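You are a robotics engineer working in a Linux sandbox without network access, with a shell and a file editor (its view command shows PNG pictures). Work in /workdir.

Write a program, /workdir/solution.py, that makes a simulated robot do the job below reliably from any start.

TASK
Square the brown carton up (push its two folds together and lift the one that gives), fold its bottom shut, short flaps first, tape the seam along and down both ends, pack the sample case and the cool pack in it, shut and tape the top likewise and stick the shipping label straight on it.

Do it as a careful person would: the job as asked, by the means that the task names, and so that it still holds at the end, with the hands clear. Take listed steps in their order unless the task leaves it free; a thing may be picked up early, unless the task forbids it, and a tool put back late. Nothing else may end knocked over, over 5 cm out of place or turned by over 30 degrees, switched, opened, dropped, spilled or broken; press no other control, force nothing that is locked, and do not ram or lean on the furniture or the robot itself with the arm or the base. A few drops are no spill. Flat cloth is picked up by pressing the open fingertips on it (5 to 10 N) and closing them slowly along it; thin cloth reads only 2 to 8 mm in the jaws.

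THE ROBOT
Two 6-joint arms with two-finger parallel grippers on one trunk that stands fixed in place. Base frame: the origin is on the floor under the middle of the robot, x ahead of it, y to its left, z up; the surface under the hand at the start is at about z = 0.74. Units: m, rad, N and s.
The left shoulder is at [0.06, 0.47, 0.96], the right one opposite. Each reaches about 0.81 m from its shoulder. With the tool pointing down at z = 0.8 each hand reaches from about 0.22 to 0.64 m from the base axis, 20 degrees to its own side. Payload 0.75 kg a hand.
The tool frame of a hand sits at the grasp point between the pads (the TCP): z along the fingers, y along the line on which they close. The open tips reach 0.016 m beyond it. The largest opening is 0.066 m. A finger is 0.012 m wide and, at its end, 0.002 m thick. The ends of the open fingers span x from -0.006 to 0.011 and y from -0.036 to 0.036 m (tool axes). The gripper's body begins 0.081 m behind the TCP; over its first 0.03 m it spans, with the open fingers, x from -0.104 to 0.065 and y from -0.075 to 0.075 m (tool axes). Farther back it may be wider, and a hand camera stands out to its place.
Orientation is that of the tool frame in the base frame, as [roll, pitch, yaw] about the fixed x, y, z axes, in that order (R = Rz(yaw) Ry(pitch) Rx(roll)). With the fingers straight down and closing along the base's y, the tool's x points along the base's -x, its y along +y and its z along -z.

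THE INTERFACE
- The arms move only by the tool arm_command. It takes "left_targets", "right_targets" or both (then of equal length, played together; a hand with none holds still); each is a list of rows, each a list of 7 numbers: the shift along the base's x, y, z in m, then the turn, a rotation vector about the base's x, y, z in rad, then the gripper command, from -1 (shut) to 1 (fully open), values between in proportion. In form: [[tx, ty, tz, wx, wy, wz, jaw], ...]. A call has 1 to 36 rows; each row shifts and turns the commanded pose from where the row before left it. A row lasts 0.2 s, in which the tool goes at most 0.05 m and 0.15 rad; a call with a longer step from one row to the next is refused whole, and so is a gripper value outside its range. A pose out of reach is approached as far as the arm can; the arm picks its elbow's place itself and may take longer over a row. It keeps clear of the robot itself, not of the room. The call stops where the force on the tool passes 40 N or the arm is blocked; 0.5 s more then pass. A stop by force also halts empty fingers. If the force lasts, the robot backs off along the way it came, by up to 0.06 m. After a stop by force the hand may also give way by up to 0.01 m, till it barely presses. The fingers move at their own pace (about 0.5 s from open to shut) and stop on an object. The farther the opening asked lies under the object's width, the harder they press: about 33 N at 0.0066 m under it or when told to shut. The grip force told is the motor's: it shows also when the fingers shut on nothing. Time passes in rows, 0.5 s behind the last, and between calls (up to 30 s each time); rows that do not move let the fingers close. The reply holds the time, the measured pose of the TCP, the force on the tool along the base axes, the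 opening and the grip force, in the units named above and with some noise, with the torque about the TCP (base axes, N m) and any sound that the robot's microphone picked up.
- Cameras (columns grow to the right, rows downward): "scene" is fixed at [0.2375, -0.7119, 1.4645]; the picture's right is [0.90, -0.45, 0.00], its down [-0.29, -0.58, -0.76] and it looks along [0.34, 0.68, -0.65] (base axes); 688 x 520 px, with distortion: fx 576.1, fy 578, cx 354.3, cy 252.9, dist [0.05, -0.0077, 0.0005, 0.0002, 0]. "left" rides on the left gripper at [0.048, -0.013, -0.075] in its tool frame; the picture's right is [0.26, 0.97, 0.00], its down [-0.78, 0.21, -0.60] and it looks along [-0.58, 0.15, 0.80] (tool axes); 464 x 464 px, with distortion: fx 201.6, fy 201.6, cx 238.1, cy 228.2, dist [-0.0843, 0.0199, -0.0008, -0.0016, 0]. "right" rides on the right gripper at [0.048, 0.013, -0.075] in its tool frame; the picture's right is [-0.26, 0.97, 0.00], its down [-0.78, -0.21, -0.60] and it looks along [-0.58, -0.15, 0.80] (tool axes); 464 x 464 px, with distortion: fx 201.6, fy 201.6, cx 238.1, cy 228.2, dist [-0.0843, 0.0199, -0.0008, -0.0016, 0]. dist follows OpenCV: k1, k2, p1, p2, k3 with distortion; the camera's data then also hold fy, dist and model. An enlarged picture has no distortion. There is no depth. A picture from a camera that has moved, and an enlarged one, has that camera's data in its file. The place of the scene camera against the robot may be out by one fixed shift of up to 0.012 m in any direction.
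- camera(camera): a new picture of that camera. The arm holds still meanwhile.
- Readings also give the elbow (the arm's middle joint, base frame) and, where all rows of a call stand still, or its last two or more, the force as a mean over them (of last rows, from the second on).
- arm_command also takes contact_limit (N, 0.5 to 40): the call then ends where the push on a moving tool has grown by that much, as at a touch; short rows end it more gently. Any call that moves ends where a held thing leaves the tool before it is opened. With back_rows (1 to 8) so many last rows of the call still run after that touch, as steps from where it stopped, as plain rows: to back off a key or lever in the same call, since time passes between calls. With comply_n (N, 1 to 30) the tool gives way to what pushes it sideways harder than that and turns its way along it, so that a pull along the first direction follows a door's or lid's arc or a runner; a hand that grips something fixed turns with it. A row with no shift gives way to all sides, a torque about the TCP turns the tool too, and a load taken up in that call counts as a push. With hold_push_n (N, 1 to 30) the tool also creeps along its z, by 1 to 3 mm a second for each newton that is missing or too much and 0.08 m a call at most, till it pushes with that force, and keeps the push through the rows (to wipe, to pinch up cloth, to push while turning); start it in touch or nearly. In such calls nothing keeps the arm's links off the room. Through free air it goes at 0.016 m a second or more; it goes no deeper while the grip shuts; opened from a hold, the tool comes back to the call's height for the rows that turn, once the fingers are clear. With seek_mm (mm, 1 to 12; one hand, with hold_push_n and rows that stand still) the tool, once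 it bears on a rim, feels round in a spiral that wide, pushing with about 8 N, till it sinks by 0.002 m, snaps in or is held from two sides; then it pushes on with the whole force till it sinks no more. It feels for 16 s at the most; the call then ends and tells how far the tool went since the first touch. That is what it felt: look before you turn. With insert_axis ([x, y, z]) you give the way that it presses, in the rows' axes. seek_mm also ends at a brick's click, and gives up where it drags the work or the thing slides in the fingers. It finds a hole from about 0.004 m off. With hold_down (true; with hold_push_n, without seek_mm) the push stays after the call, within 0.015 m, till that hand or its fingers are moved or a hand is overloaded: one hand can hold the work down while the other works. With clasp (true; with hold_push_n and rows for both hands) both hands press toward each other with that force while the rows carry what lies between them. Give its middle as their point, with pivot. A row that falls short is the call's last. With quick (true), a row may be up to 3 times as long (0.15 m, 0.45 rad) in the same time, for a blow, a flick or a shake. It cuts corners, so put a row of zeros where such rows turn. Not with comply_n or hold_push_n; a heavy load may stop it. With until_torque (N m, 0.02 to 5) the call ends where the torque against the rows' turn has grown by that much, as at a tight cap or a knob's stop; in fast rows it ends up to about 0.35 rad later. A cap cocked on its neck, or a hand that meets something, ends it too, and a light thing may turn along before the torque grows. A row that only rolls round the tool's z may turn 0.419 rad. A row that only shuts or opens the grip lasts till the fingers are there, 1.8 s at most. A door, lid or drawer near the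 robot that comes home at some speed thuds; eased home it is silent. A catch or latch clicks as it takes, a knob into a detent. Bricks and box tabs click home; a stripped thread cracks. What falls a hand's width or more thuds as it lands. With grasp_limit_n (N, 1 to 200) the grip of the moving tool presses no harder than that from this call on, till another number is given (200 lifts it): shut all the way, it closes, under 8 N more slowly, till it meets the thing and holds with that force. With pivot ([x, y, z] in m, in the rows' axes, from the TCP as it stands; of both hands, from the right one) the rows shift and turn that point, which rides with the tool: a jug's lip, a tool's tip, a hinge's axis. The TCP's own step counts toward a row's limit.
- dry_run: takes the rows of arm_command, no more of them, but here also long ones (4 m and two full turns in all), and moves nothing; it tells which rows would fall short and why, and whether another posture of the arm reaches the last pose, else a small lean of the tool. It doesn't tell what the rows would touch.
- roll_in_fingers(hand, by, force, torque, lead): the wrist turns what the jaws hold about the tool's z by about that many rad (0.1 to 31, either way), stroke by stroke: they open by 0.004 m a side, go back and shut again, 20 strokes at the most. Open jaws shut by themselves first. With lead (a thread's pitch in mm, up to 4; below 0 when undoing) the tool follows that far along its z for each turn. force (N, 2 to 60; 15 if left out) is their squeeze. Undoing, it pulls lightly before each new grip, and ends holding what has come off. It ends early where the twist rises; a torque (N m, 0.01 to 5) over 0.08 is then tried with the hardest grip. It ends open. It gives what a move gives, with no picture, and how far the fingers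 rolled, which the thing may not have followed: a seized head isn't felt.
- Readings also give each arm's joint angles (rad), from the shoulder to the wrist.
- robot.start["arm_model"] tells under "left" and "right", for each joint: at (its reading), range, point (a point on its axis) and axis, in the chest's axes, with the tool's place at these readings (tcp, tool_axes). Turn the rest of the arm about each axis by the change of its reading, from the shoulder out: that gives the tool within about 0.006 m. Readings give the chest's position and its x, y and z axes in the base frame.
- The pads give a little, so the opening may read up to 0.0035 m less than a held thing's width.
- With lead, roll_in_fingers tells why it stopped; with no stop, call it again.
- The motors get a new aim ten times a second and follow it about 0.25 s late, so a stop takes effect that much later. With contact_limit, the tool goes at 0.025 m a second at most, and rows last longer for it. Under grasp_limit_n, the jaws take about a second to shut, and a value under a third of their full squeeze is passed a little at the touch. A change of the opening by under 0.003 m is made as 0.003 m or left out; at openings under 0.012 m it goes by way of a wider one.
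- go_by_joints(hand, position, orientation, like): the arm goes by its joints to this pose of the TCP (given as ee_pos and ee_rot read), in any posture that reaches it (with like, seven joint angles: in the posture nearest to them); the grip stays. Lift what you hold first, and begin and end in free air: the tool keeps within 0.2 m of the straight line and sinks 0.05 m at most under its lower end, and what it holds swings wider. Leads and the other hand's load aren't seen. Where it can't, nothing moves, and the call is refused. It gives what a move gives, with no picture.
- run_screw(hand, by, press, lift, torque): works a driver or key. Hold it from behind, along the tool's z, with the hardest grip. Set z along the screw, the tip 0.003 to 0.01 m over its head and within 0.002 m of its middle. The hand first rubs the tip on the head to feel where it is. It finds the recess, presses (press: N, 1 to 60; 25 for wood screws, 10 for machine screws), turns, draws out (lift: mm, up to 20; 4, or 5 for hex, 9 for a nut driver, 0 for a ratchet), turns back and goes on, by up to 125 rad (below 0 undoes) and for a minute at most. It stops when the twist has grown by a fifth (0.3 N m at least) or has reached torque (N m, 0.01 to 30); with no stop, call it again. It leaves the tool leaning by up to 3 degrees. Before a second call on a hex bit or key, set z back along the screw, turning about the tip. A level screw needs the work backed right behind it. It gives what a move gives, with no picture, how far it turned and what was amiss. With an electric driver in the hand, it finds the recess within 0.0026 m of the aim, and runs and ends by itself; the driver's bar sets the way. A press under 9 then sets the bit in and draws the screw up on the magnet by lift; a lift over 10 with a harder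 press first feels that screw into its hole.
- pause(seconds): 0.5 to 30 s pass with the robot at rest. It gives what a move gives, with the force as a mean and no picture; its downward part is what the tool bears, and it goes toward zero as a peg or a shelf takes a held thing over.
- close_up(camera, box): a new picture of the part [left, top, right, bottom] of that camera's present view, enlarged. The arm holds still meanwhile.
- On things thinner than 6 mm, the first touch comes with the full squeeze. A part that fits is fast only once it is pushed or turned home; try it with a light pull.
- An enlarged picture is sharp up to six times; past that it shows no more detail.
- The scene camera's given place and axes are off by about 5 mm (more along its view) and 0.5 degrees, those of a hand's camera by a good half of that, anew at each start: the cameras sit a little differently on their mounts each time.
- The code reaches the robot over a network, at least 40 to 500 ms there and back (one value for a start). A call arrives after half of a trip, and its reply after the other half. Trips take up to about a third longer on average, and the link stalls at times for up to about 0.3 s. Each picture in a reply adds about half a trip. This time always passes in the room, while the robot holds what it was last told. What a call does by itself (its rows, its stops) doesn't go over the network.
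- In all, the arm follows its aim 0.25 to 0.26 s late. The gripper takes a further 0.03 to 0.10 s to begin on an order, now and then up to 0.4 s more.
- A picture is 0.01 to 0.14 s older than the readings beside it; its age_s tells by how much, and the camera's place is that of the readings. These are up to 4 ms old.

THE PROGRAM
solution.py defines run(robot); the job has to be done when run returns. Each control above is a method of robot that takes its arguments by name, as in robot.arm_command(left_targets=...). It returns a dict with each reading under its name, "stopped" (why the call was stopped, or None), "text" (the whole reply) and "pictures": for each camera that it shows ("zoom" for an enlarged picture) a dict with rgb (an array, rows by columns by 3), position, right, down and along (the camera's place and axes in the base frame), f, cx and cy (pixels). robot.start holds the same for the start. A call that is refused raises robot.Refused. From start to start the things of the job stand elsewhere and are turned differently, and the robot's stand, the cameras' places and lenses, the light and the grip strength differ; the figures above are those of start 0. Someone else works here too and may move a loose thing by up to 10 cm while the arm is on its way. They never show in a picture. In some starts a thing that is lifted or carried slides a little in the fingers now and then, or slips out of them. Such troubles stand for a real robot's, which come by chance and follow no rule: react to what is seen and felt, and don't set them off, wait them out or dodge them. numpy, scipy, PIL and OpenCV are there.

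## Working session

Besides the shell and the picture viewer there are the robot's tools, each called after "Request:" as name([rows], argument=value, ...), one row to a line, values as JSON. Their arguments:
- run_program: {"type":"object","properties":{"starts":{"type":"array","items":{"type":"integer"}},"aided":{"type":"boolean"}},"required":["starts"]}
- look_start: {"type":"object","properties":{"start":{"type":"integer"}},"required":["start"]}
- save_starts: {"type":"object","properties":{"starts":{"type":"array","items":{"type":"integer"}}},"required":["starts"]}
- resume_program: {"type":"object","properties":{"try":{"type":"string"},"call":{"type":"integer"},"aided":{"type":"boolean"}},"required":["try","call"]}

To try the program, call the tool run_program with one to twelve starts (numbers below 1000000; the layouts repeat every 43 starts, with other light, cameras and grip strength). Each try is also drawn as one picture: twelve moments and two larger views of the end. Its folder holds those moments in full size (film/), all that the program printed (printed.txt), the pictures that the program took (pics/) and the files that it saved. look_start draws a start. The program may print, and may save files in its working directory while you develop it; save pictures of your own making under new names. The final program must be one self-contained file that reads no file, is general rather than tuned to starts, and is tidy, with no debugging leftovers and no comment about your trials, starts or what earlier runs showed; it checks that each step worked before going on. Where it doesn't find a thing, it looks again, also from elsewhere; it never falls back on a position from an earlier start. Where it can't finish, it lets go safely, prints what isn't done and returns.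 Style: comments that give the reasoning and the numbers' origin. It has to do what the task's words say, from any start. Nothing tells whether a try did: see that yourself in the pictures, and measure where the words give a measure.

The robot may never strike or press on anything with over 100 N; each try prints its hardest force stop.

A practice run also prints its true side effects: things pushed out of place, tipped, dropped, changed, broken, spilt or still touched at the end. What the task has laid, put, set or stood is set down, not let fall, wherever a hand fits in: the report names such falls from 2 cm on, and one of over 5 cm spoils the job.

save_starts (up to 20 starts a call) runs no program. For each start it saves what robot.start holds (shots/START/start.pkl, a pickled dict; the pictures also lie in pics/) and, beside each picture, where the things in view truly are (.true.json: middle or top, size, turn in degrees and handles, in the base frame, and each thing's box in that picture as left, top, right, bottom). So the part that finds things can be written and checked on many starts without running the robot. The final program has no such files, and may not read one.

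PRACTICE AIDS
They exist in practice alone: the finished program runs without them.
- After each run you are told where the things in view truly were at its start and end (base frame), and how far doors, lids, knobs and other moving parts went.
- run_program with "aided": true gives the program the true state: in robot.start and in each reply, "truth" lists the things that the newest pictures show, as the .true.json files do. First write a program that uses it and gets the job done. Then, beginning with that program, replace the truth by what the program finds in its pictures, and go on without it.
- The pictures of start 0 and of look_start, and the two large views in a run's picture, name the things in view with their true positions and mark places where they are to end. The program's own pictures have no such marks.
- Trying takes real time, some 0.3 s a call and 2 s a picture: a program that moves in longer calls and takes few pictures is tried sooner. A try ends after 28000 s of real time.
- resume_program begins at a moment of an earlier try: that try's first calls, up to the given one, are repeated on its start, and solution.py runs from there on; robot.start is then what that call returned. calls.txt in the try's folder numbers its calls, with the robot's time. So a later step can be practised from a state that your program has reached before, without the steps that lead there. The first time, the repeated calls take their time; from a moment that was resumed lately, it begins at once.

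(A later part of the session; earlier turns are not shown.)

```bash
cd /workdir && cat src/40_cell.py
```

```text
# ---------------------------------------------------------------- finding things and getting to them

CAMERAS = ('scene',) + HANDS
CAMERA = V(0.048, 0, -0.075)
# Outermost points of the gripper's body in tool axes: finger rail, the block opposite the camera, camera, wrist.
BODY = V(*[(x, s * y, z) for s in (-1, 1) for x, y, z in (
    (0.02, 0.075, -0.081), (-0.02, 0.075, -0.081), (0, 0.075, -0.111), (-0.104, 0.025, -0.081), (-0.06, 0.025, -0.081),
    (-0.104, 0.025, -0.13), (0.065, 0.025, -0.065), (0.065, 0.025, -0.11), (0.03, 0.035, -0.15), (-0.03, 0.035, -0.15))])
FOREARM_RADIUS = 0.04
# Boxes (pose, half size) that are always there: the table, the trunk and the arms' feet on it. The robot's own parts
# include the 2 cm that it keeps off them, as dry_run shows.
TRUNK_FRONT = 0.202
ROOM = [(placed(0.72, 0, 0.24, 0), V(0.5, 1, 0.5)), (placed(0, 0, 0.41, 0), V(TRUNK_FRONT, 0.7, 0.415))] + [
    (placed(0.06, y, 0.83, 0), V(*half)) for y in (-0.47, 0.47) for half in ((0.135, 0.1, 0.025), (0.108, 0.085, 0.09))]
# Ways of looking at something, unlike each other: tilt, azimuth from the arm's own direction, roll (degrees).
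GAZES = [(35, -45, 180), (20, 0, 90), (40, 45, 180), (30, 0, -90), (45, 0, 180), (40, -40, 120), (40, 40, -120),
         (10, 0, 180), (55, 0, 180), (50, -30, 0), (50, 30, 0)]
SWEEP = [V(x, y, TABLE) for y in (-0.1, 0.2, -0.45) for x in (0.55, 0.35)]
ROOMY = 0.25            # a margin this wide, in rad of a joint or in tenths of a metre, is as good as any


def gaze(target, distance, R):
    """The tool pose whose camera looks along R's z at the target, in the part of the picture beyond the fingers."""
    tool = R @ ry(rad(16))
    return Pose(target - distance * R[:, 2] - tool @ CAMERA, tool, OPEN)


HOME = {h: gaze(V(0.38, y, TABLE), 0.4, lean(25, azimuth, -1)) for h, y, azimuth in (('left', 0.09, -50), ('right', -0.27, 50))}


def leaflet(foot):
    """The room that the leaflet may take up, leaning back from a line along the table."""
    return Pose(V(foot, -0.25, TABLE), ry(rad(26))) @ placed(0.1, 0, 0.15, 0), V(0.1, 0.35, 0.15)


def other(h):
    return HANDS[1 - HANDS.index(h)]


def apart(a, b):
    """How far the rim of a thing as large as the carton has moved between two poses."""
    return norm(a.p - b.p) + 0.1 * norm(rotvec(a.R @ b.R.T))


class Cell(Rig):
    """The robot with its cameras, and what it knows of the things on the table."""

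    def __init__(self, robot):
        super().__init__(robot)
        self.optics = Optics(self.arm, {h: self.raw(h).inv() @ given_pose(robot.start['pictures'][h]) for h in HANDS})
        self.carton, self.gun, self.label = Carton('carton'), Gun('tape gun'), FedLabel('shipping label')
        self.pack = Item('cool pack', 'blue', (0.14, 0.052, 0.034), 0.006)
        self.case = Item('sample case', 'orange', (0.13, 0.052, 0.054), 0.0025)
        self.things = [self.carton, self.pack, self.case, self.gun, self.label]
        self.fixtures = ROOM + [leaflet(0.6)]
        self.edge, self.gazes = 0.2, 0

    # ---- keeping clear

    def cloud(self, h, q, jaw, tips=True):
        """Points on the arm and on what it holds, with the room that each needs around it."""
        arm = self.arm[h]
        half, (_, joints, _) = (jaw + 1) * 0.0165, arm.chain(q)
        points = [BODY, [(x, s * (half + y), z) for s in (-1, 1) for x, y, z in (
            (-0.015, 0.028, -0.06), (0.035, 0.028, -0.06), (-0.012, 0.018, -0.03), (0.02, 0.018, -0.03), (0.004, 0, TIP))[:4 + tips]]]
        if arm.held and tips:
            thing, grasp = arm.held
            points += [grasp.inv() @ block(V(*middle), V(*size)) for middle, size in thing.boxes]
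        points = arm.tool(q) @ np.vstack(points)
        forearm = joints[3] + np.linspace(0, 0.8, 5)[:, None] * (joints[2] - joints[3])
        return np.vstack([points, forearm]), np.r_[np.zeros(len(points)), np.full(5, FOREARM_RADIUS)]

    def gaps(self, clouds, skip=()):
        """For each cloud, its distance from the room and from the things that are not skipped."""
        skip = list(skip) + [arm.held[0] for arm in self.arm.values() if arm.held]
        boxes = self.fixtures + [box for thing in self.things if thing.seen and thing not in skip for box in thing.bounds()]
        points, radii = map(np.array, zip(*clouds))
        beyond = np.array([np.abs((points - pose.p) @ pose.R) - half for pose, half in boxes])
        return (np.linalg.norm(np.maximum(beyond, 0), axis=-1) + np.minimum(beyond.max(-1), 0) - radii).min(axis=(0, 2))

    def gap_to_partner(self, h, clouds):
        """For each cloud, its distance from the other arm, less the 2 cm that the robot keeps between them."""
        partner = self.arm[other(h)]
        points, radii = self.cloud(partner.name, partner.q, partner.goal.jaw)
        return V(*[(cdist(p, points) - r[:, None] - radii).min() - 0.02 for p, r in clouds])

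    def rate(self, h, way, skip=(), bend=None):
        """The least margin along a way, and the joint angles to begin it in. Only the fingertips, what they hold
        and the skipped things may touch anything. bend, 1 or -1, is the way the wrist has to be bent; it is not
        flipped while the hand holds something."""
        arm, way = self.arm[h], dense(way)
        first, bend = arm.solve(way[0]), np.sign(arm.q[4]) if arm.held else bend
        qs, margin = max((arm.follow(way, q) for q in (first, flipped(first)) if bend in (None, np.sign(q[4]))),
                         key=lambda t: min(t[1], ROOMY) - 0.02 * (t[0][0, 4] * arm.q[4] < 0))
        jaws = [arm.goal.jaw if pose.jaw is None else pose.jaw for pose in way]
        gap = self.gaps([self.cloud(h, q, jaw, tips=False) for q, jaw in zip(qs, jaws)], skip).min()
        return min(margin, 10 * gap, ROOMY), qs[0]

    def travel(self, h, pose, q=None):
        """Go to a pose in free air by the first of some routes that keeps clear of everything."""
        arm = self.arm[h]
        q = self.rate(h, [pose])[1] if q is None else q
        jaw = arm.goal.jaw if pose.jaw is None else pose.jaw
        home, best = arm.solve(HOME[h]), (-np.inf, None)

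        def rising(q, steps):
            return [q] + [np.clip(arm.solve(arm.tool(q).but(shift=0.05 * k * Z), q), Q_LOW + 0.1, Q_HIGH - 0.1) for k in range(1, steps + 1)]

        # At home with the wrist flipped, the forearm and the hand are rolled nearly to their ends.
        rolled = V(*home[:3], np.copysign(2.8, arm.q[3] + q[3]), -home[4], np.copysign(2.8, arm.q[5] + q[5]))
        # By way of home a long thing would swing round and pivot in the fingers.
        vias = [[]] + [[via] for via in (home, rolled) if not arm.held or arm.held[0] is not self.gun and via[4] * q[4] > 0]
        for via, (up, down) in product(vias, sorted(product((0, 1, 2, 4), (0, 1, 3)), key=sum)):
            stops = rising(arm.q, up) + via + rising(q, down)[::-1]
            qs = [arm.q] + [a + (b - a) * k / n for a, b in zip(stops, stops[1:])
                            for n in [int(np.abs(b - a).max() / 0.08) + 1] for k in range(1, n + 1)]
            clouds = [self.cloud(h, w, jaw) for w in qs]
            gaps = np.minimum(self.gaps(clouds), self.gap_to_partner(h, clouds))
            # Close to its ends a route need be no clearer than they are.
            along = np.r_[0, np.cumsum([np.abs(b[0] - a[0]).max() for a, b in zip(clouds, clouds[1:])])]
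            # Where the wrist flips, the robot picks its own way.
            needed = np.where(np.abs(np.array(qs)[:, 4]) < 0.25, 0.05, 0.025)
            needed = np.minimum(needed, np.minimum(gaps[0] + 0.1 * along, gaps[-1] + 0.1 * (along[-1] - along))) - 0.004
            best = max(best, ((gaps - needed).min(), qs), key=lambda t: t[0])
            if best[0] >= 0:
                break
        if best[0] < -0.025:
            raise Trouble('there is no free way for the %s hand' % h)
        self.swing(h, best[1][1:], jaw)
        self.trim(h)

    def rest(self, *hands):
        for h in hands:
            if apart(self.goal(h), HOME[h]) > 0.03 and not self.arm[h].held:
                self.travel(h, HOME[h])

    def let_go(self):
        """Stop pushing and draw back; the right hand first, as the left one may be holding the carton for it."""
        for h in HANDS[::-1]:
            arm = self.arm[h]
            if arm.held and self.width(h) < arm.held[0].thickness - 0.006:
                self.release(h, 0.066)
            if apart(self.goal(h), HOME[h]) > 0.03:
                here = self.read(h).but(jaw=SHUT if arm.held else jaw_for(min(0.066, self.width(h) + 0.02)))
                with suppress(Trouble):
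                    self.move({h: [here, here.but(shift=0.13 * Z if arm.held else -0.05 * here.R[:, 2])]}, step=0.012)
                self.trim(h)
        self.rest(*HANDS[::-1])

    # ---- holding

    def hold(self, h, thing, grasp, weight=2.0, middle=ZERO, point=ZERO):
        """From now on the hand's moves allow for the thing's weight and bulk, and it pushes with that point of it."""
        arm = self.arm[h]
        arm.held, arm.load, arm.point = (thing, grasp), (weight, grasp.inv() @ middle), grasp.inv() @ point

    def release(self, h, width):
        arm = self.arm[h]
        arm.held, arm.load, arm.point = None, (0.0, ZERO), TIP * Z
        self.grip(h, jaw_for(width))

    def check_grip(self, h, thing):
        if not -0.006 < self.width(h) - thing.thickness < 0.004:
            self.release(h, 0.066)
            raise Trouble('the %s is not in the %s hand' % (thing.name, h))

    def measure_held(self, h, spread):
        """See how the thing in a hand has slid and turned. spread: how far it may have, in the tool's axes."""
        arm, view = self.arm[h], self.view(h)
        thing, grasp = arm.held
        self.check_grip(h, thing)
        view.blank(fingers(view.carrier, self.width(h)))
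        # The gun's roll is left out: it is too like the card behind it.
        for pitch in (0, 2, -2, 4, -4):
            fit = Fit(lambda d: thing.shape_at(view.carrier @ nudged(d) @ grasp.inv())[:2], V(0, 0, 0, 0, pitch * spread[4], 0),
                      spread, [view], (40, 30, 20, 12, 8, 5, 3, 3), in_hand=True)
            if fit.share >= 0.5:
                arm.held, arm.point = (thing, grasp @ nudged(fit.x).inv()), nudged(fit.x) @ arm.point
                return True
        return False

    # ---- looking

    def view(self, name):
        return View(self.optics, name, self.call('camera', camera=name)['pictures'][name])

    def view_from_elsewhere(self, h, target, distance=0.3):
        """A picture of the target from the next place that the hand can get to, or None."""
        bearing = deg(np.arctan2(*(target - self.arm[h].shoulder)[1::-1]))
        for _ in GAZES:
            tilt, azimuth, roll = GAZES[self.gazes % len(GAZES)]
            pose = gaze(target, distance, lean(tilt, bearing + azimuth) @ rz(rad(roll)))
            margin, q = self.rate(h, [pose])
            self.gazes += 1
            cloud = self.cloud(h, q, OPEN)
            if margin > 0.15 and cloud[0][:, 2].min() > TABLE + 0.11 and self.gaps([cloud]) > 0.03 and self.gap_to_partner(h, [cloud]) > 0.06:
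                self.travel(h, pose, q)
                return self.view(h)
        return None

    def measure(self, thing, views, reaches=(20, 12, 8, 5, 3, 3), least=0):
        """Fit a thing to the pictures, where it is expected or else wherever it shows. Tells the share of its
        outline that was met, or 0 if it was not found."""
        def guesses():
            yield from [thing.x] * thing.seen
            yield from search(thing.shape, thing.x, views, thing.x[2] + thing.turns)

        for guess in guesses():
            fit = Fit(thing.shape, guess, thing.loose, views, reaches)
            if fit.share >= max(least, thing.least_share) and fit.met >= 30 and fit.spread[2] < rad(2.5):
                thing.x, thing.seen = fit.x, True
                self.optics.learn(fit)
                return fit.share
        return 0

    def look(self, thing, cameras=CAMERAS):
        return self.measure(thing, [self.view(name) for name in cameras])

    def find(self, thing, cameras=CAMERAS):
        """Look from where the cameras are, then from around the thing's last place, then all over the table.
        Tells if the first look was enough."""
        if self.look(thing, cameras):
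            return True
        for target in [thing.pose.p] * 2 * thing.seen + SWEEP:
            views = []
            for h in HANDS:
                if not self.arm[h].held:
                    views.append(self.view_from_elsewhere(h, target))
                    self.rest(h)
            views = [view for view in views if view] + [self.view('scene')]
            if self.measure(thing, views) or any(self.measure(thing, [view], least=0.85) for view in views[:-1]):
                return False
        raise Trouble('the %s is not to be found' % thing.name)

    def confirm(self, thing, cameras=CAMERAS):
        """A last look just before touching a thing, as someone may have moved it while the hand was on its way."""
        before = thing.pose
        if self.look(thing, cameras) and apart(before, thing.pose) > 0.015:
            raise Trouble('the %s has been moved' % thing.name)

    def survey(self):
        """Find everything. The flat carton, seen by each hand in several postures, shows the cameras' faults."""
        for _ in range(3):
            self.rest(*HANDS)
            views = [self.view(name) for name in CAMERAS]
            rough = (30, 30, 20, 12, 8, 5, 3, 3)
            if not any(self.measure(self.carton, [view], rough) for view in views):
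                self.find(self.carton)
            for h in HANDS:
                own = list(filter(None, [self.view_from_elsewhere(h, self.carton.pose.p) for _ in range(3)]))
                self.rest(h)
                views += own
                # The fingers in the picture show where the camera sits on the hand.
                eye = self.optics.eye[h]
                eye.mount = eye.told
                shifts = [Fit(lambda x: fingers(view.carrier.but(shift=view.carrier.R @ x), self.width(h)), ZERO, [0.003] * 3,
                              [view], (12, 8, 5, 3, 3), in_hand=True).x for view in views if view.eye is eye]
                eye.mount = eye.told.but(shift=-np.median(shifts, 0))
            self.optics.forget()
            if self.measure(self.carton, views, rough):
                break
        else:
            raise Trouble('the pictures of the carton do not agree')
        for thing in self.things[1:]:
            if not self.measure(thing, views):
                self.find(thing)
        self.edge = table_edge(views)
        self.furnish()

    def furnish(self):
        """The tray lies under the two items, and the leaflet stands behind the line of the label feeder."""
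        tray = placed(*(self.pack.x[:2] + self.case.x[:2]) / 2, TABLE, self.case.x[2]), V(0.09, 0.11, 0.016)
        self.fixtures = ROOM + [leaflet(max(0.61, self.label.x[0])), tray]

    def on_table(self, spot, inside=0.095):
        """A spot, moved away from the robot if that is needed to have it so far inside the table's edge."""
        return spot.but(shift=max(0, self.edge + inside - spot.p[0]) * X)

    def approach(self, thing, origin, cameras=CAMERAS, bend=None, **options):
        """Each hand has options, {choice: way}, the ways given in the axes origin(). It goes to the beginning of
        the best one and looks again, until the thing is found where it was expected. Tells the choices."""
        self.rest(*[h for h in HANDS if h not in options and not self.goal(h).push.any()])
        for _ in range(4):
            before, chosen = origin(), {}
            for h, ways in options.items():
                rated = {choice: self.rate(h, [before @ pose for pose in way], [thing], bend) for choice, way in ways.items()}
                # Among those with room enough, the earlier and the nearer ones are preferred.
                costs = [0.004 * k + 0.003 * np.abs(q - self.arm[h].q).max() - min(margin, 0.18) for k, (margin, q) in enumerate(rated.values())]
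                chosen[h] = list(rated)[int(np.argmin(costs))]
                margin, q = rated[chosen[h]]
                if margin < -0.04:      # the boxes and the joints' ends are set with that much to spare
                    raise Trouble('the %s hand has no room to get at the %s' % (h, thing.name))
                if other(h) in options and other(h) not in chosen and self.gap_to_partner(h, [self.cloud(h, q, OPEN)]) < 0.02:
                    self.rest(other(h))
                self.travel(h, before @ ways[chosen[h]][0], q)
            if self.find(thing, cameras) and apart(before, origin()) < 0.02:
                return chosen
        raise Trouble('the %s does not stay where it is seen' % thing.name)

    def fetch(self, h, thing, options):
        """Approach a thing that is to be carried off. Each choice has a way at the thing, in its axes, and a way
        where it is to go; the wrist has to be bent alike for both."""
        room = {(bend, choice): min(self.rate(h, [thing.pose @ pose for pose in here], [thing], bend)[0],
                                    self.rate(h, there, [thing, self.carton], bend)[0], 0.12)
                for bend in np.sign(self.arm[h].q[4]) * V(1, -1) for choice, (here, there) in options.items()}
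        bend, best = max(room, key=room.get)
        if room[bend, best] < -0.04:
            raise Trouble('the %s hand has no room to bring the %s' % (h, thing.name))
        return self.approach(thing, lambda: thing.pose, (h, 'scene'), bend, **{h: {
            choice: here for choice, (here, _) in options.items() if room[bend, choice] > room[bend, best] - 0.02}})[h]
```

```bash
cd /workdir && cat src/70_tape.py; cat src/50_carton.py
```

```text
# ---------------------------------------------------------------- taping
# The gun stands on its edge in the plane of the seam and is drawn toward the robot: up the far wall, along the top,
# down the near wall. Its slope is the angle by which the handle leans from the upright toward the robot.

# Whenever it slips, its weight swings it the same way out of its plane, so it is taken askew the other way.
GUN_PLANE = lean(0, 0, -1)
GUN_GRASP = Pose(V(-0.040, -0.017, -0.003), GUN_PLANE @ ry(rad(9)), SHUT)
# How far it may slip in the fingers (tool axes): anyhow, and at work, where it keeps to its plane.
GUN_SLIP = (0.005, 0.0005, 0.003, 0.02, 0.1, 0.12)
GUN_CREEP = (0.005, 0.0005, 0.001, 0.01, 0.006, 0.12)
ROLLER = 0.0124
WALL = LENGTH / 2 + BOARD + ROLLER      # where the roller's axis is when it touches a short wall
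TOP = BOARD / 2 + ROLLER                # and when it touches the shut long flaps
# The gun's slope at each short wall. With less, the shoulder cannot lift it at the far one, and the blade scrapes the near one.
SLOPE = {FAR: 0, NEAR: 55}
DROP = 0.044            # how far down the short walls the roller goes; the tape reaches 1 cm farther, as in the leaflet


def standing_up(lying, turn):
    """Poses that stand the gun on its edge while its nose rests on the table; lifted flat, it pivots in the fingers.
    It keeps leaning to its plate, to land on that if it slips. A turn about the nose keeps the wrist off its limit."""
    nose, roller = Gun.roller - 0.029 * Z, drum(*Gun.roller[:2], 0.012, -0.029, 0.026)
    poses = [Pose(lying @ nose - R @ nose, R) for f in np.linspace(0, 1, 7)
             for R in [lying.R @ rz(rad(turn * f)) @ ry(rad(40 * f)) @ rx(rad(72 * f))]]
    return [pose.but(shift=(TABLE - (pose @ roller)[:, 2].min()) * Z) for pose in poses]


def gun_ways(lying, grasp):
    return {turn: [pose @ grasp for pose in poses + [poses[-1].but(shift=0.1 * Z)]]
            for turn in (0, -15, -30, -45, -60) for poses in [standing_up(lying, turn)]}


class Taping(Packing):
    gun_place = None        # where the gun belongs, while it is away from there
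    bias = ZERO             # where the roller is reckoned to be less where it is, in the axes of the rim

    def hold_gun(self, grasp, lifted):
        self.hold('right', self.gun, grasp, 3.0 if lifted else 2.0, 0.03 * X if lifted else grasp.p, Gun.roller)

    def take_gun(self):
        gun, take = self.gun, GUN_GRASP.but(jaw=jaw_for(0.05))
        turn = self.approach(gun, lambda: gun.pose, ('right', 'scene'), bend=1, right={
            turn: [take.but(shift=0.1 * Z), take] + [gun.pose.inv() @ pose for pose in way[::2] + way[-1:]]
            for turn, way in gun_ways(gun.pose, GUN_GRASP).items()})['right']
        self.settle(dict(right=gun.pose @ take.but(shift=0.05 * Z)))
        self.confirm(gun, ('right', 'scene'))
        self.ease('right', gun.pose @ take)
        self.grip('right', SHUT)
        self.check_grip('right', gun)
        self.gun_place, way = self.gun_place or gun.pose, gun_ways(gun.pose, GUN_GRASP)[turn]
        self.hold_gun(GUN_GRASP, False)
        self.move(dict(right=way[:-1]), step=0.02, turn=0.08)
        self.hold_gun(GUN_GRASP, True)
        self.move(dict(right=way[-2].but(shift=0.04 * Z)))
        self.check_gun(GUN_SLIP)

    def check_gun(self, spread):
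        if not self.measure_held('right', spread) or abs(rotvec(GUN_PLANE.T @ self.arm['right'].held[1].R)[1]) > rad(16):
            raise Trouble('the tape gun has slipped out of its plane')

    def return_gun(self):
        gun, arm = self.gun, self.arm['right']
        if self.gun_place and not arm.held:
            self.find(gun)
            if apart(gun.pose, self.gun_place) > 0.035:
                self.take_gun()
        if self.gun_place and arm.held:
            rated = {turn: self.rate('right', way[::-2]) for turn, way in gun_ways(self.gun_place, arm.held[1]).items()}
            turn = max(rated, key=lambda turn: min(rated[turn][0], 0.15))
            self.travel('right', gun_ways(self.gun_place, arm.held[1])[turn][-1], rated[turn][1])
            self.measure_held('right', GUN_SLIP)
            way = gun_ways(self.gun_place, arm.held[1])[turn][-2::-1]
            self.settle(dict(right=way[0].but(shift=0.02 * Z)))
            self.move(dict(right=way[0]), step=0.005)
            self.hold_gun(arm.held[1], False)
            self.move(dict(right=way[1:]), step=0.02, turn=0.08)
            # Relieved of its weight it comes straight in the fingers again, so it is looked at anew and slid home.
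            self.measure_held('right', GUN_SLIP)
            self.settle(dict(right=self.gun_place @ arm.held[1]), 0.004, step=0.01, turn=0.06)
            self.release('right', 0.055)
            gun.put(self.gun_place)
            self.move(dict(right=self.goal('right').but(shift=0.1 * Z)))
            self.find(gun, ('right', 'scene'))
            if apart(gun.pose, self.gun_place) > 0.035:
                raise Trouble('the tape gun is not back in its place')
        self.gun_place = None

    def gun_at(self, x, z, slope, push=(0, 0), twist=0):
        """The tool's pose for the roller's axis at (x, z) from the rim, twisted on about the grip by some degrees.
        A gun that has slipped out of its plane is turned back into it as far as the wrist allows."""
        arm, rim = self.arm['right'], self.carton.rim
        seam = placed(*(rim @ (V(x, 0, z) + self.bias)), np.clip(rim.yaw, rad(-5), 0))
        gun, slip = seam.R @ ry(-rad(slope)) @ np.column_stack([-Z, X, -Y]), rotvec(arm.held[1].R @ GUN_PLANE.T)
        for share in (1, 0.66, 0.33, 0):
            R = gun @ rot(slip * V(share, share, 1)) @ GUN_PLANE
            pose = Pose(seam.p - R @ (arm.held[1].inv() @ Gun.roller), rot(seam.R @ Y * rad(twist)) @ R, SHUT,
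                        seam.R @ V(push[0], 0, push[1]))
            if arm.follow([pose], arm.q)[1] > 0.04:
                break
        return pose

    def wall_force(self, wall, idle):
        """How hard the roller presses on a short wall, from the wrist's torque and the roller's lever below the grip."""
        arm = self.arm['right']
        return OUTWARD[wall][0] * (idle - self.twist('right')) / -(self.gun_at(0, 0, SLOPE[wall]).R @ arm.point)[2]

    def find_wall(self, wall, z):
        """Bring the roller up to a short wall, see how the gun has yielded, and reckon from where the roller is then.
        A weak grip may yield all the way without the touch showing. Tells the idle torque."""
        end, arm, torques = OUTWARD[wall][0], self.arm['right'], []
        self.settle(dict(right=self.gun_at(end * (WALL + 0.015), z, SLOPE[wall])), step=0.008)
        for gap in np.arange(0.012, -0.013, -0.003):
            self.move(dict(right=self.gun_at(end * (WALL + gap), z, SLOPE[wall])))
            torques.append(self.twist('right'))
            if self.wall_force(wall, np.median(torques)) > 0.9:
                break
        self.check_gun(GUN_CREEP)
        self.bias = V((self.carton.rim.inv() @ self.read('right') @ arm.point)[0] - end * WALL, *self.bias[1:])
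        return np.median(torques)

    def roll_on_wall(self, wall, heights):
        """Press the roller on a short wall and roll through the heights. The tape takes from 4 N on, and the handle
        gives in the fingers by up to 25 degrees, so the hand twists on until the roller presses with 5 N. The soft arm
        is kept in its place meanwhile, and with it the roller. Tells the least force, and the last twist and shift."""
        end, idle, twist, shift, forces, paying_out = OUTWARD[wall][0], self.find_wall(wall, heights[0]), 0, ZERO, [], False
        for z in heights:
            for push in [5] * 2 if forces else [2, 4] + [5] * 10:
                pose = self.gun_at(end * WALL, z, SLOPE[wall], (-end * push, 0), end * twist)
                self.move(dict(right=pose.but(shift=shift)), step=0.005, turn=0.06)
                shift = np.clip(shift + 0.7 * (pose.p - self.read('right').p), -0.012, 0.012)
                force, paying_out = self.wall_force(wall, idle), paying_out or self.heard('rip')
                if force > 4.9 or twist >= 28:
                    break
                if force < 1.5 and twist > 7:
                    raise Trouble('the roller has come off the wall')
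                twist += 1.5 if push < 5 or forces else 3
            forces.append(force)
        if not paying_out:
            raise Trouble('no tape is heard coming off the roll')
        return min(forces), end * twist, shift

    def roll_on_top(self, stops, level):
        """A millimetre makes 2 N here, so the level is taken from where the hand comes to rest. The push bends
        the arm 4 mm to the right."""
        for last, x in zip(stops[:1] + stops, stops):
            pose = self.gun_at(x, level, 3, (0, -10)).but(shift=0.004 * Y)
            self.move(dict(right=pose), step=0.008)
            level += self.read('right').p[2] - pose.p[2]
            if abs(level - TOP) > 0.012 or last - x > 0.025 and not self.heard('rip'):
                raise Trouble('the roller lays no tape on the seam')
        return level

    def run_tape(self):
        carton, at = self.carton, self.gun_at
        tilt = 48 if carton.stance == 'legs' else 42

        def straddle(z, force=0, back=0):
            return carton.rim @ tip_at(V(-0.078, 0, z + 0.006 * np.sin(rad(tilt))), lean(tilt, -28), OPEN, V(back, 0, -force))

        def beside(z, force=0, y=0.05):
            return carton.rim @ tip_at(V(0.02, y, z + 0.0045), lean(48, -75, -1), SHUT, -force * Z)

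        def go(step, **ways):
            self.move(ways, step=step, turn=0.06)

        # With a finger on each, the left hand holds the long flaps shut and the carton in its place.
        self.approach(carton, lambda: carton.rim, ('scene', 'left'), left={0: [carton.rim.inv() @ straddle(z) for z in (0.1, 0)]})
        self.settle(dict(left=straddle(0.055)))
        go(0.005, left=[straddle(z, force) for z, force in ((0.025, 3), (0.012, 6), (0.003, 8), (0.002, 14))])
        if self.read('left').p[2] > self.goal('left').p[2] + 0.008:
            raise Trouble('the long flaps do not shut')
        carton.expect(upper=(90, 1))
        self.confirm(carton, ('scene', 'left'))
        go(0.005, left=self.goal('left').but(push=carton.rim.R @ V(3, 0, -14)))

        # The hanging gun sags by 4 mm less than the arm's model says, and it swings some 5 mm to the left on the far wall.
        self.bias = V(0, -0.005, -0.004)
        way = [at(0.145, -0.04, 0).but(shift=-0.1 * Y), at(0.14, -0.05, 0), at(WALL, -0.05, 0, twist=20), at(WALL, 0, 0, twist=20),
               at(0.1, TOP, 0), at(-0.1, TOP, 3), at(-0.13, TOP, 55), at(-0.125, -0.06, 55, twist=-20), at(-WALL, -0.06, 28)]
        self.travel('right', way[0], self.rate('right', way, [carton])[1])
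        self.settle(dict(right=at(0.142, -DROP, 0)), step=0.015)
        self.check_gun(GUN_SLIP)
        far, _, _ = self.roll_on_wall(FAR, np.linspace(-DROP, -0.006, 4))

        # The roller cannot climb round an edge under load, so it is lifted round.
        go(0.005, right=[at(WALL, -0.003, 0), at(WALL, TOP + 0.008, 0)], left=self.goal('left').but(push=-14 * Z))
        self.check_gun(GUN_SLIP)
        self.bias = self.bias * V(1, 0, 1)
        self.settle(dict(right=at(0.093, TOP + 0.008, 0)))
        level = self.roll_on_top((0.093, 0.093, 0.09, 0.06, 0.03, 0, -0.035), TOP)

        # The tape holds the flaps now; the left hand makes way and holds the carton from the side.
        self.move(dict(left=[straddle(0.002), straddle(0.04), straddle(0.08).but(shift=0.14 * Y, jaw=SHUT)]))
        way = [beside(0.08, y=0.13), beside(0.02), beside(0)]
        self.travel('left', way[0], self.rate('left', way, [carton])[1])
        self.settle(dict(left=way[1]))
        go(0.005, left=[beside(0.002), beside(0.002, 16)])
        level = self.roll_on_top((-0.07, -0.097), level)
        go(0.005, right=[at(-0.097, level, 3), at(-0.102, level + 0.006, 3)])
        self.bias = self.bias + (level - TOP) * Z
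        go(0.03, right=[at(-0.115, TOP + 0.008, 35), at(-0.133, TOP, 55)])
        self.check_gun(GUN_CREEP)
        near, twist, shift = self.roll_on_wall(NEAR, np.linspace(-0.012, -DROP, 4))

        # Raising the handle brings the blade against the wall.
        for slope in (42, 36, 30, 25, 20):
            go(0.03, right=at(-WALL, -DROP, slope, (3, 0), twist + 2).but(shift=shift))
            if self.heard('snap'):
                break
        go(0.015, right=at(-0.15, -0.05, 30))
        if min(far, near) < 4.2:
            raise Trouble('the tape has not been pressed on the end walls')

    def tape_seam(self):
        if self.arm['right'].held:      # a run that went wrong may have wrenched it in the fingers
            self.return_gun()
        self.bring(self.on_table(BENCH), 0.018, 6)
        self.take_gun()
        self.run_tape()
        self.let_go()
        # Without tape the long flaps spring back to 50 degrees.
        self.carton.expect(upper=(90, (0.5, 0.5, 10, 10)))
        self.find(self.carton, ('scene', 'left'))
        if self.carton.upper[LEFT:].min() < 70:
            raise Trouble('the tape does not hold the flaps')
        self.carton.expect(upper=(90, 0.5))


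# ---------------------------------------------------------------- opening, turning and shifting the carton

# Where the carton is closed and taped, its seam pointing at the robot: farther off the gun does not reach the far
# wall, nearer by it has no room between the near wall and the trunk.
BENCH = placed(0.385, -0.135, TABLE, rad(-2))
# There, but turned so that each hand can come straight at one of its ends.
ASKEW = placed(0.375, -0.13, TABLE, rad(-75))
# The crease about which the right wall rises, in the axes of the flat carton.
HINGE = V(0.1, 0, 0.004)
# Where the flat carton is pressed on to drag it: in its middle, and 3 cm inside its right end.
FLAT_MIDDLE, FLAT_END = WIDTH / 2, 0.22
# How the carton is opened: its corner angle, the left hand's push, the right one's toward it and along the wall (N).
OPENING = ((2, 6, 8, 0), (10, 13, 15, 0), (22, 11, 13, 0), (40, 4, 5, 2), (48, 2, 2, 4), (80, 2, 2, 4), (92, 3, 2, 7))


def left_stop(roll, x, z, corner, force=0):
    """The shut left fingers as a stop at the left fold, in the axes of the flat carton. They lean out of the way
    of the wall as that rises, and push a little downward so as not to ride over the fold."""
    tilt = np.interp(corner, (40, 80, 92), (20, 40, 50))
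    return tip_at(V(x, 0, z), rx(rad(roll)) @ lean(tilt, 0, -1), SHUT, force * V(1, 0, -0.2))


def claw_at(x, z, push=ZERO):
    """The outer finger of the open right hand at the right fold. It leans, as the fold opens only under an edge."""
    R = lean(22, 180) @ rz(-SQUARE)
    return tip_at(V(x, 0, z) - 0.033 * R[:, 1] * np.sign(R[0, 1]), R, OPEN, push)


def lifting(hinge, corner, slide=0, squeeze=0, down=0, beyond=0):
    """The claw on the arc of the right fold: it pushes toward the left fold, and along the wall to stay hooked in."""
< truncated lines 259-310 >
...de) for slide in (0.08, 0.11, 0.04, 0)),
                   key=lambda t: min(t[0], 0.12))

    def lay_out(self):
        """Turn and drag the flat carton to where both hands have room to work on it, unless it lies there."""
        for _ in range(5):
            here = self.carton.spot
            best = (self.squaring_room(here)[0] + 0.04, here, here)
            turns = [placed(*here.p, yaw) for yaw in rad((-95, -85, -75)) if abs(yaw - here.yaw) > rad(7)]
            turns = [turned for turned in turns if any(self.rate('right', [here @ pose for pose in way], [self.carton])[0] > 0
                                                       for way in self.dragging_ways(turned, FLAT_END).values())]
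            routes = [(turned, placed(x, here.p[1] + dy, TABLE, turned.yaw)) for turned in [here] + turns
                      for x in np.arange(max(0.33, self.edge + 0.05), 0.44, 0.02) for dy in np.arange(-0.06, 0.07, 0.02)]
            for turned, spot in sorted(routes, key=lambda route: 3 * apart(here, route[0]) + apart(*route)):
                if best[0] < 0.13 and self.clearance(dense([here, turned, spot])[1:]) > min(0.005, self.clearance([here]) - 0.002):
                    best = max(best, (self.squaring_room(spot)[0] - 0.02 * (turned is not here), turned, spot), key=lambda t: t[0])
            _, turned, spot = best
            if spot is here:
                return
            self.drag(*((spot, FLAT_MIDDLE) if turned is here else (turned, FLAT_END)))

    def dragging_ways(self, spot, x):
        """The ways, in the carton's axes, on which the right hand may press it flat at x and take it to a spot."""
        here, corner = self.carton.spot, self.carton.x[3]
        risen = WIDTH * V(np.cos(corner) - 1, 0, np.sin(corner))
        bearing = deg(np.arctan2(*(here @ (x * X) - self.arm['right'].shoulder)[1::-1]) - here.yaw)
        presses = [tip_at(V(x, y, 0.012), lean(tilt, bearing, -1), OPEN) for y in (0, -0.04) for tilt in (10, 25, 35)]
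        return dict(enumerate([press.but(shift=risen + 0.085 * Z), press, here.inv() @ spot @ press] for press in presses))

    def drag(self, spot, x):
        """The fingertips grip card better than the table does, so it follows them: straight if they press on its
        middle, and round its middle if they press on its end."""
        carton, ways = self.carton, self.dragging_ways(spot, x)
        above, press, _ = ways[self.approach(carton, lambda: carton.spot, right=ways)['right']]
        self.settle(dict(right=carton.spot @ above.but(shift=-0.06 * Z)))
        self.confirm(carton)
        self.settle(dict(right=carton.spot @ press.but(shift=0.015 * Z)))
        press = press.but(shift=self.feel(dict(right=carton.spot @ press))['right'] * Z)
        self.bear(dict(right=[carton.spot.toward(spot, f) @ press.but(push=-12 * Z) for f in (0, 0.15, 0.4, 0.7, 1, 1)]), 7, jam=0.04)
        self.move(dict(right=[spot @ press, spot @ above]))
        carton.put(spot)
        carton.expect(corner=(min(deg(carton.x[3]), 40), deg(carton.x[3]) / 3))
        self.find(carton)

    def square(self):
        """Push the two folds together and lift the right one, then fold it well over so that it springs back square."""
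        carton = self.carton
        if carton.x[3] > rad(80):
            return
        if carton.x[3] < rad(12) or self.squaring_room(carton.spot)[0] < 0:
            self.lay_out()
        room, slide = self.squaring_room(carton.spot)
        if room < -0.04:
            raise Trouble('there is no room to square the carton')
        roll = self.approach(carton, lambda: carton.spot, **squaring_ways(slide, deg(carton.x[3])))['left']
        spot, start, stop_at = carton.spot, max(2, deg(carton.x[3])), partial(left_stop, roll)
        outside = lifting(HINGE + 0.02 * X, start)

        def go(step, **ways):
            self.move({h: [spot @ pose for pose in way] for h, way in ways.items()}, step=step)

        def off(h, pose):
            return spot.inv() @ (self.read(h) @ (TIP * Z)) - pose @ (TIP * Z)

        def tips():
            return off('left', stop_at(0, 0, start)), off('right', claw_at(0, 0))

        def meet_fold(height):
            """Nudge the carton against the left hand. More than a touch would bend the arm off the fold's height."""
            self.settle(dict(left=spot @ stop_at(-0.118, low, start), right=spot @ outside.but(shift=(height + 0.005) * Z)), step=0.008)
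            rise = 0
            for x in (0.015, 0.008, 0.002, -0.002, -0.005, -0.008, -0.011, -0.014, -0.017):
                pose = lifting(HINGE + V(x, 0, height), start)
                go(0.005, right=[pose.but(shift=rise * Z)])
                lag = off('right', pose)
                rise -= 0.7 * lag[2]
                if x < 0 and lag[0] - tips()[0][0] - 0.118 > 0.0045:
                    return True
            return False

        def open_to(corners):
            ways = dict(left=[], right=[])
            for corner in corners:
                push, squeeze, down = [np.interp(max(corner, 2 * start - 4), *np.transpose(OPENING)[[0, k]]) for k in (1, 2, 3)]
                moved = slide * np.interp(corner, (max(40, start), 84), (0, 1))
                ways['left'].append(stop_at(x + moved, low + np.interp(corner, (40, 48, 80, 92), (0, 0.006, 0.01, 0.014)), corner, push))
                ways['right'].append(lifting(hinge, corner, moved, squeeze, down))
            go(0.005 if corners[-1] < 30 else 0.01, **ways)

        # The folds are only 7 mm thick, so the hands feel for the table.
        self.settle(dict(left=spot @ stop_at(-0.118, 0.02, start), right=spot @ outside.but(shift=0.012 * Z)))
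        self.confirm(carton)
        felt = self.feel(dict(left=spot @ stop_at(-0.118, 0, start), **dict(right=spot @ claw_at(0.265, 0)) if start < 6 else {}))
        low, height = felt['left'] + 0.0005, felt.get('right', 0) + 0.0005
        if max(abs(low), abs(height)) > 0.008:
            raise Trouble('the fingers did not come down on the table beside the carton')
        # Met above its hinge while the left one is met below, the right fold is the one that gives.
        for _ in range(5):
            go(0.008, left=[stop_at(-0.118, low + 0.008, start)], right=[outside.but(shift=(height + 0.012) * Z)])
            self.trim(*HANDS)
            if not meet_fold(height):
                height -= 0.003
                continue
            left, right = tips()
            x, hinge = left[0], V(right[0] - WIDTH * np.cos(rad(start)), 0, HINGE[2] + height)
            open_to([start, min(start + 8, 86), min(start + 20, 90)])
            # The folds come 6 mm closer as it opens, and more if it stood open; far more means that a tip has slid over.
            closer = norm(left - right) - norm(np.subtract(*tips()))
            if closer > 0.018 + 0.03 * np.sin(rad(start)):
                raise Trouble('a fingertip has slid over its fold')
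            if closer > 0.0035:
                break
            open_to([start])
            height += 0.002
        else:
            raise Trouble('neither fold gives')
        open_to([corner for corner in (40, 48, 56, 64, 72, 80, 86, 92) if corner > min(start + 20, 90)])
        # Once the left hand is gone, only the claw's weight on the upright wall keeps the carton from sliding away.
        hinge = hinge + off('right', lifting(hinge, 92, slide))[2] * Z
        go(0.005, right=[lifting(hinge, 94, slide, 2, 9)])
        go(0.015, left=squaring_ways(slide, start)['left'][roll][-2:] + [stop_at(slide - 0.22, 0.24, 60)],
           right=[lifting(hinge, corner, slide, 1, 8) for corner in (98, 103)])
        go(0.01, right=[lifting(hinge, corner, slide, 1, 5) for corner in (110, 118, 126, 134)])
        self.pause(8)       # the creases set with time
        go(0.01, right=[lifting(hinge, corner, slide, beyond=beyond) for corner, beyond in (
            (126, 0.002), (116, 0.003), (106, 0.004), (96, 0.006), (86, 0.012), (76, 0.03), (72, 0.08))])
        carton.put(spot.but(shift=spot.R @ X * (slide - 0.007)))
        carton.expect(corner=(90, 20))
        if not self.look(carton) or abs(carton.x[3] - SQUARE) > rad(10):
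            raise Trouble('the carton has not opened up square')

    def clasp(self, stance, spots, wall, lift=0.015):
        """Clasp the carton between the shut fingertips of both hands and take it into a stance, at most a quarter turn
        away, at the first of the spots that leaves the hands room. wall is the one that faces left."""
        carton = self.carton
        (box, half), = carton.bounds()
        corners = carton.pose.inv() @ box @ block(ZERO, half)
        outward = dict(left=OUTWARD[wall], right=-OUTWARD[wall])

        def path(spot):
            return turning_path(carton.pose, carton.frame(np.r_[spot.p[:2], spot.yaw, carton.x[3:]], stance), corners, lift)

        def clasps(h, spot):
            # The fingers point at the wall's middle and, half way through the turn, downward.
            n, poses = outward[h], path(spot)
            down = frame(n, x=-poses[len(poses) // 2].R[2])[:, 0]
            # The open tube is held off its middle, so that the squeeze works against its springing flat.
            aside = -0.01 * Z if wall == LEFT else 0.006 * n[0] * Y
            for slant, swing, side in product((35, 25, 45), (0, -15, 15, -30, 30), (-1, 1)):
                toward = rot(n * rad(swing)) @ down
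                R = frame(toward * np.sin(rad(slant)) - n * np.cos(rad(slant)), x=side * toward)
                if slant < 40 or side < 0:
                    yield tip_at(n * (REACH[wall] + BOARD / 2) + aside - leading_corner(R, n), R)

        def way(h, clasp, spot):
            clear, poses = clasp.but(shift=0.03 * outward[h]), path(spot)
            return [(poses[0] @ clear).but(shift=0.06 * Z), poses[0] @ clear] + [pose @ clasp for pose in poses[::2]] + [poses[-1] @ clear]

        best = (-np.inf, None, None)
        for spot in spots:
            if self.clearance([spot]) > min(0, self.clearance([carton.spot]) - 0.002):
                rated = {h: max(((self.rate(h, way(h, c, spot), [carton])[0], c) for c in clasps(h, spot)), key=lambda t: min(t[0], 0.15))
                         for h in HANDS}
                best = max(best, (min(room for room, _ in rated.values()), spot, rated), key=lambda t: t[0])
                if best[0] > 0.1:
                    break
        _, spot, rated = best
        if not rated:
            raise Trouble('there is no room to turn the carton')
        clasp = {h: rated[h][1] for h in HANDS}
        self.approach(carton, lambda: carton.pose, **{h: {0: [carton.pose.inv() @ p for p in way(h, clasp[h], spot)]} for h in HANDS})
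        poses = path(spot)
        self.settle({h: [poses[0] @ clasp[h].but(shift=gap * outward[h]) for gap in (0.03, 0.015)] for h in HANDS})
        self.confirm(carton)
        poses, carton.former = path(spot), [carton.state]
        carton.put(spot)
        carton.expect(stance)
        # 6 N hold the carton against turning between the tips; more would shear it.
        pressed = {h: clasp[h].but(push=-6 * outward[h]) for h in HANDS}
        self.move({h: poses[0] @ pressed[h] for h in HANDS}, step=0.005)
        self.move({h: [pose @ pressed[h] for pose in poses[1:]] for h in HANDS}, step=0.012, turn=0.07)
        self.move({h: [poses[-1] @ clasp[h].but(shift=gap * outward[h]) for gap in (0, 0.03)] for h in HANDS}, step=0.01)
        self.rest(*HANDS)
        if not self.look(carton):
            raise Trouble('the carton has not come along')
        carton.former = []

    def bottom_up(self):
        carton = self.carton
        if carton.stance == 'tube':
            self.square()
            here = placed(*carton.pose.p[:2], TABLE, carton.x[2])
            carton.expect(corner=(deg(carton.x[3]), 10), upper=(0, 2), lower=(0, 2))
            spots = [ASKEW, here] + [here.toward(placed(0.37, y, TABLE, rad(-85)), 0.7) for y in (here.p[1], -0.13)]
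            self.clasp('legs', [self.on_table(spot) for spot in spots], NEAR)

    def tip(self, stance):
        """One of the two quarter turns, toward the robot, that bring the taped bottom down."""
        carton = self.carton
        if carton.stance != stance:
            self.clasp(stance, [placed(0.39, y, TABLE, 0) for y in (-0.13, -0.11, -0.15, -0.09, -0.17, -0.07, -0.19, -0.05)], LEFT)
        if stance == 'over':
            carton.expect('upright', upper=(0, 3), lower=(90, 0.5))

    def shift(self, flap, spots, lift):
        """Take the carton through some spots by one of its standing flaps."""
        carton, n = self.carton, OUTWARD[flap]
        pinches = {(tilt, side): Pose(n * REACH[flap] + 0.04 * Z, rot(n * rad(tilt)) @ frame(-Z, y=side * n), jaw_for(0.035))
                   for tilt in (0, 20, -20) for side in (1, -1)}

        def path():
            return [spot.but(shift=(carton.rim.p[2] - TABLE + lift) * Z) for spot in dense([carton.spot] + spots, 2)]

        pinch = pinches[self.approach(carton, lambda: carton.rim, right={
            choice: [pinch.but(shift=0.07 * Z), pinch] + [carton.rim.inv() @ pose @ pinch for pose in path()[::2]]
            for choice, pinch in pinches.items()})['right']]
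        self.ease('right', carton.rim @ pinch)
        self.grip('right', SHUT, 20)
        if self.width('right') < 0.001:
            raise Trouble('the flap is not between the fingers')
        self.move(dict(right=[pose @ pinch.but(jaw=SHUT) for pose in path()]), step=0.012, turn=0.08)
        carton.put(spots[-1])
        self.settle(dict(right=carton.rim @ pinch.but(jaw=SHUT)), step=0.01)
        self.grip('right', pinch.jaw)
        self.move(dict(right=carton.rim @ pinch.but(shift=0.08 * Z)))
        self.rest('right')
        self.find(carton)

    def bring(self, goal, within=0.012, degrees=4):
        """On its legs the carton is lifted by a long flap and turned where it has room; upright it is slid by a short one.
        Folded flaps give no hold, so then it is clasped. Its place matters less sideways, and less with each try."""
        carton = self.carton
        for slack in (1, 1.2, 1.5, 2, 2):
            if norm((carton.x[:2] - goal.p[:2]) * (1, 0.7)) < slack * within and abs(carton.x[2] - goal.yaw) < slack * rad(degrees):
                return
            if carton.upper[NEAR if carton.stance == 'upright' else RIGHT] > 15:
                self.clasp(carton.stance, [goal], LEFT, 0.015 * (carton.stance == 'legs'))
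            elif carton.stance == 'upright':
                self.shift(NEAR, [goal], 0)
            elif abs(carton.x[2] - goal.yaw) < rad(20):
                self.shift(RIGHT, [goal], 0.015)
            else:
                turns = [[placed(*goal.p + dy * Y, a) for a in (carton.x[2], goal.yaw)] for dy in (0, 0.03, -0.03, 0.06, -0.06)]
                self.shift(RIGHT, max(turns, key=lambda spots: self.clearance(dense(spots, 6))) + [goal], 0.02)
        raise Trouble('the carton does not stay in its place')
```

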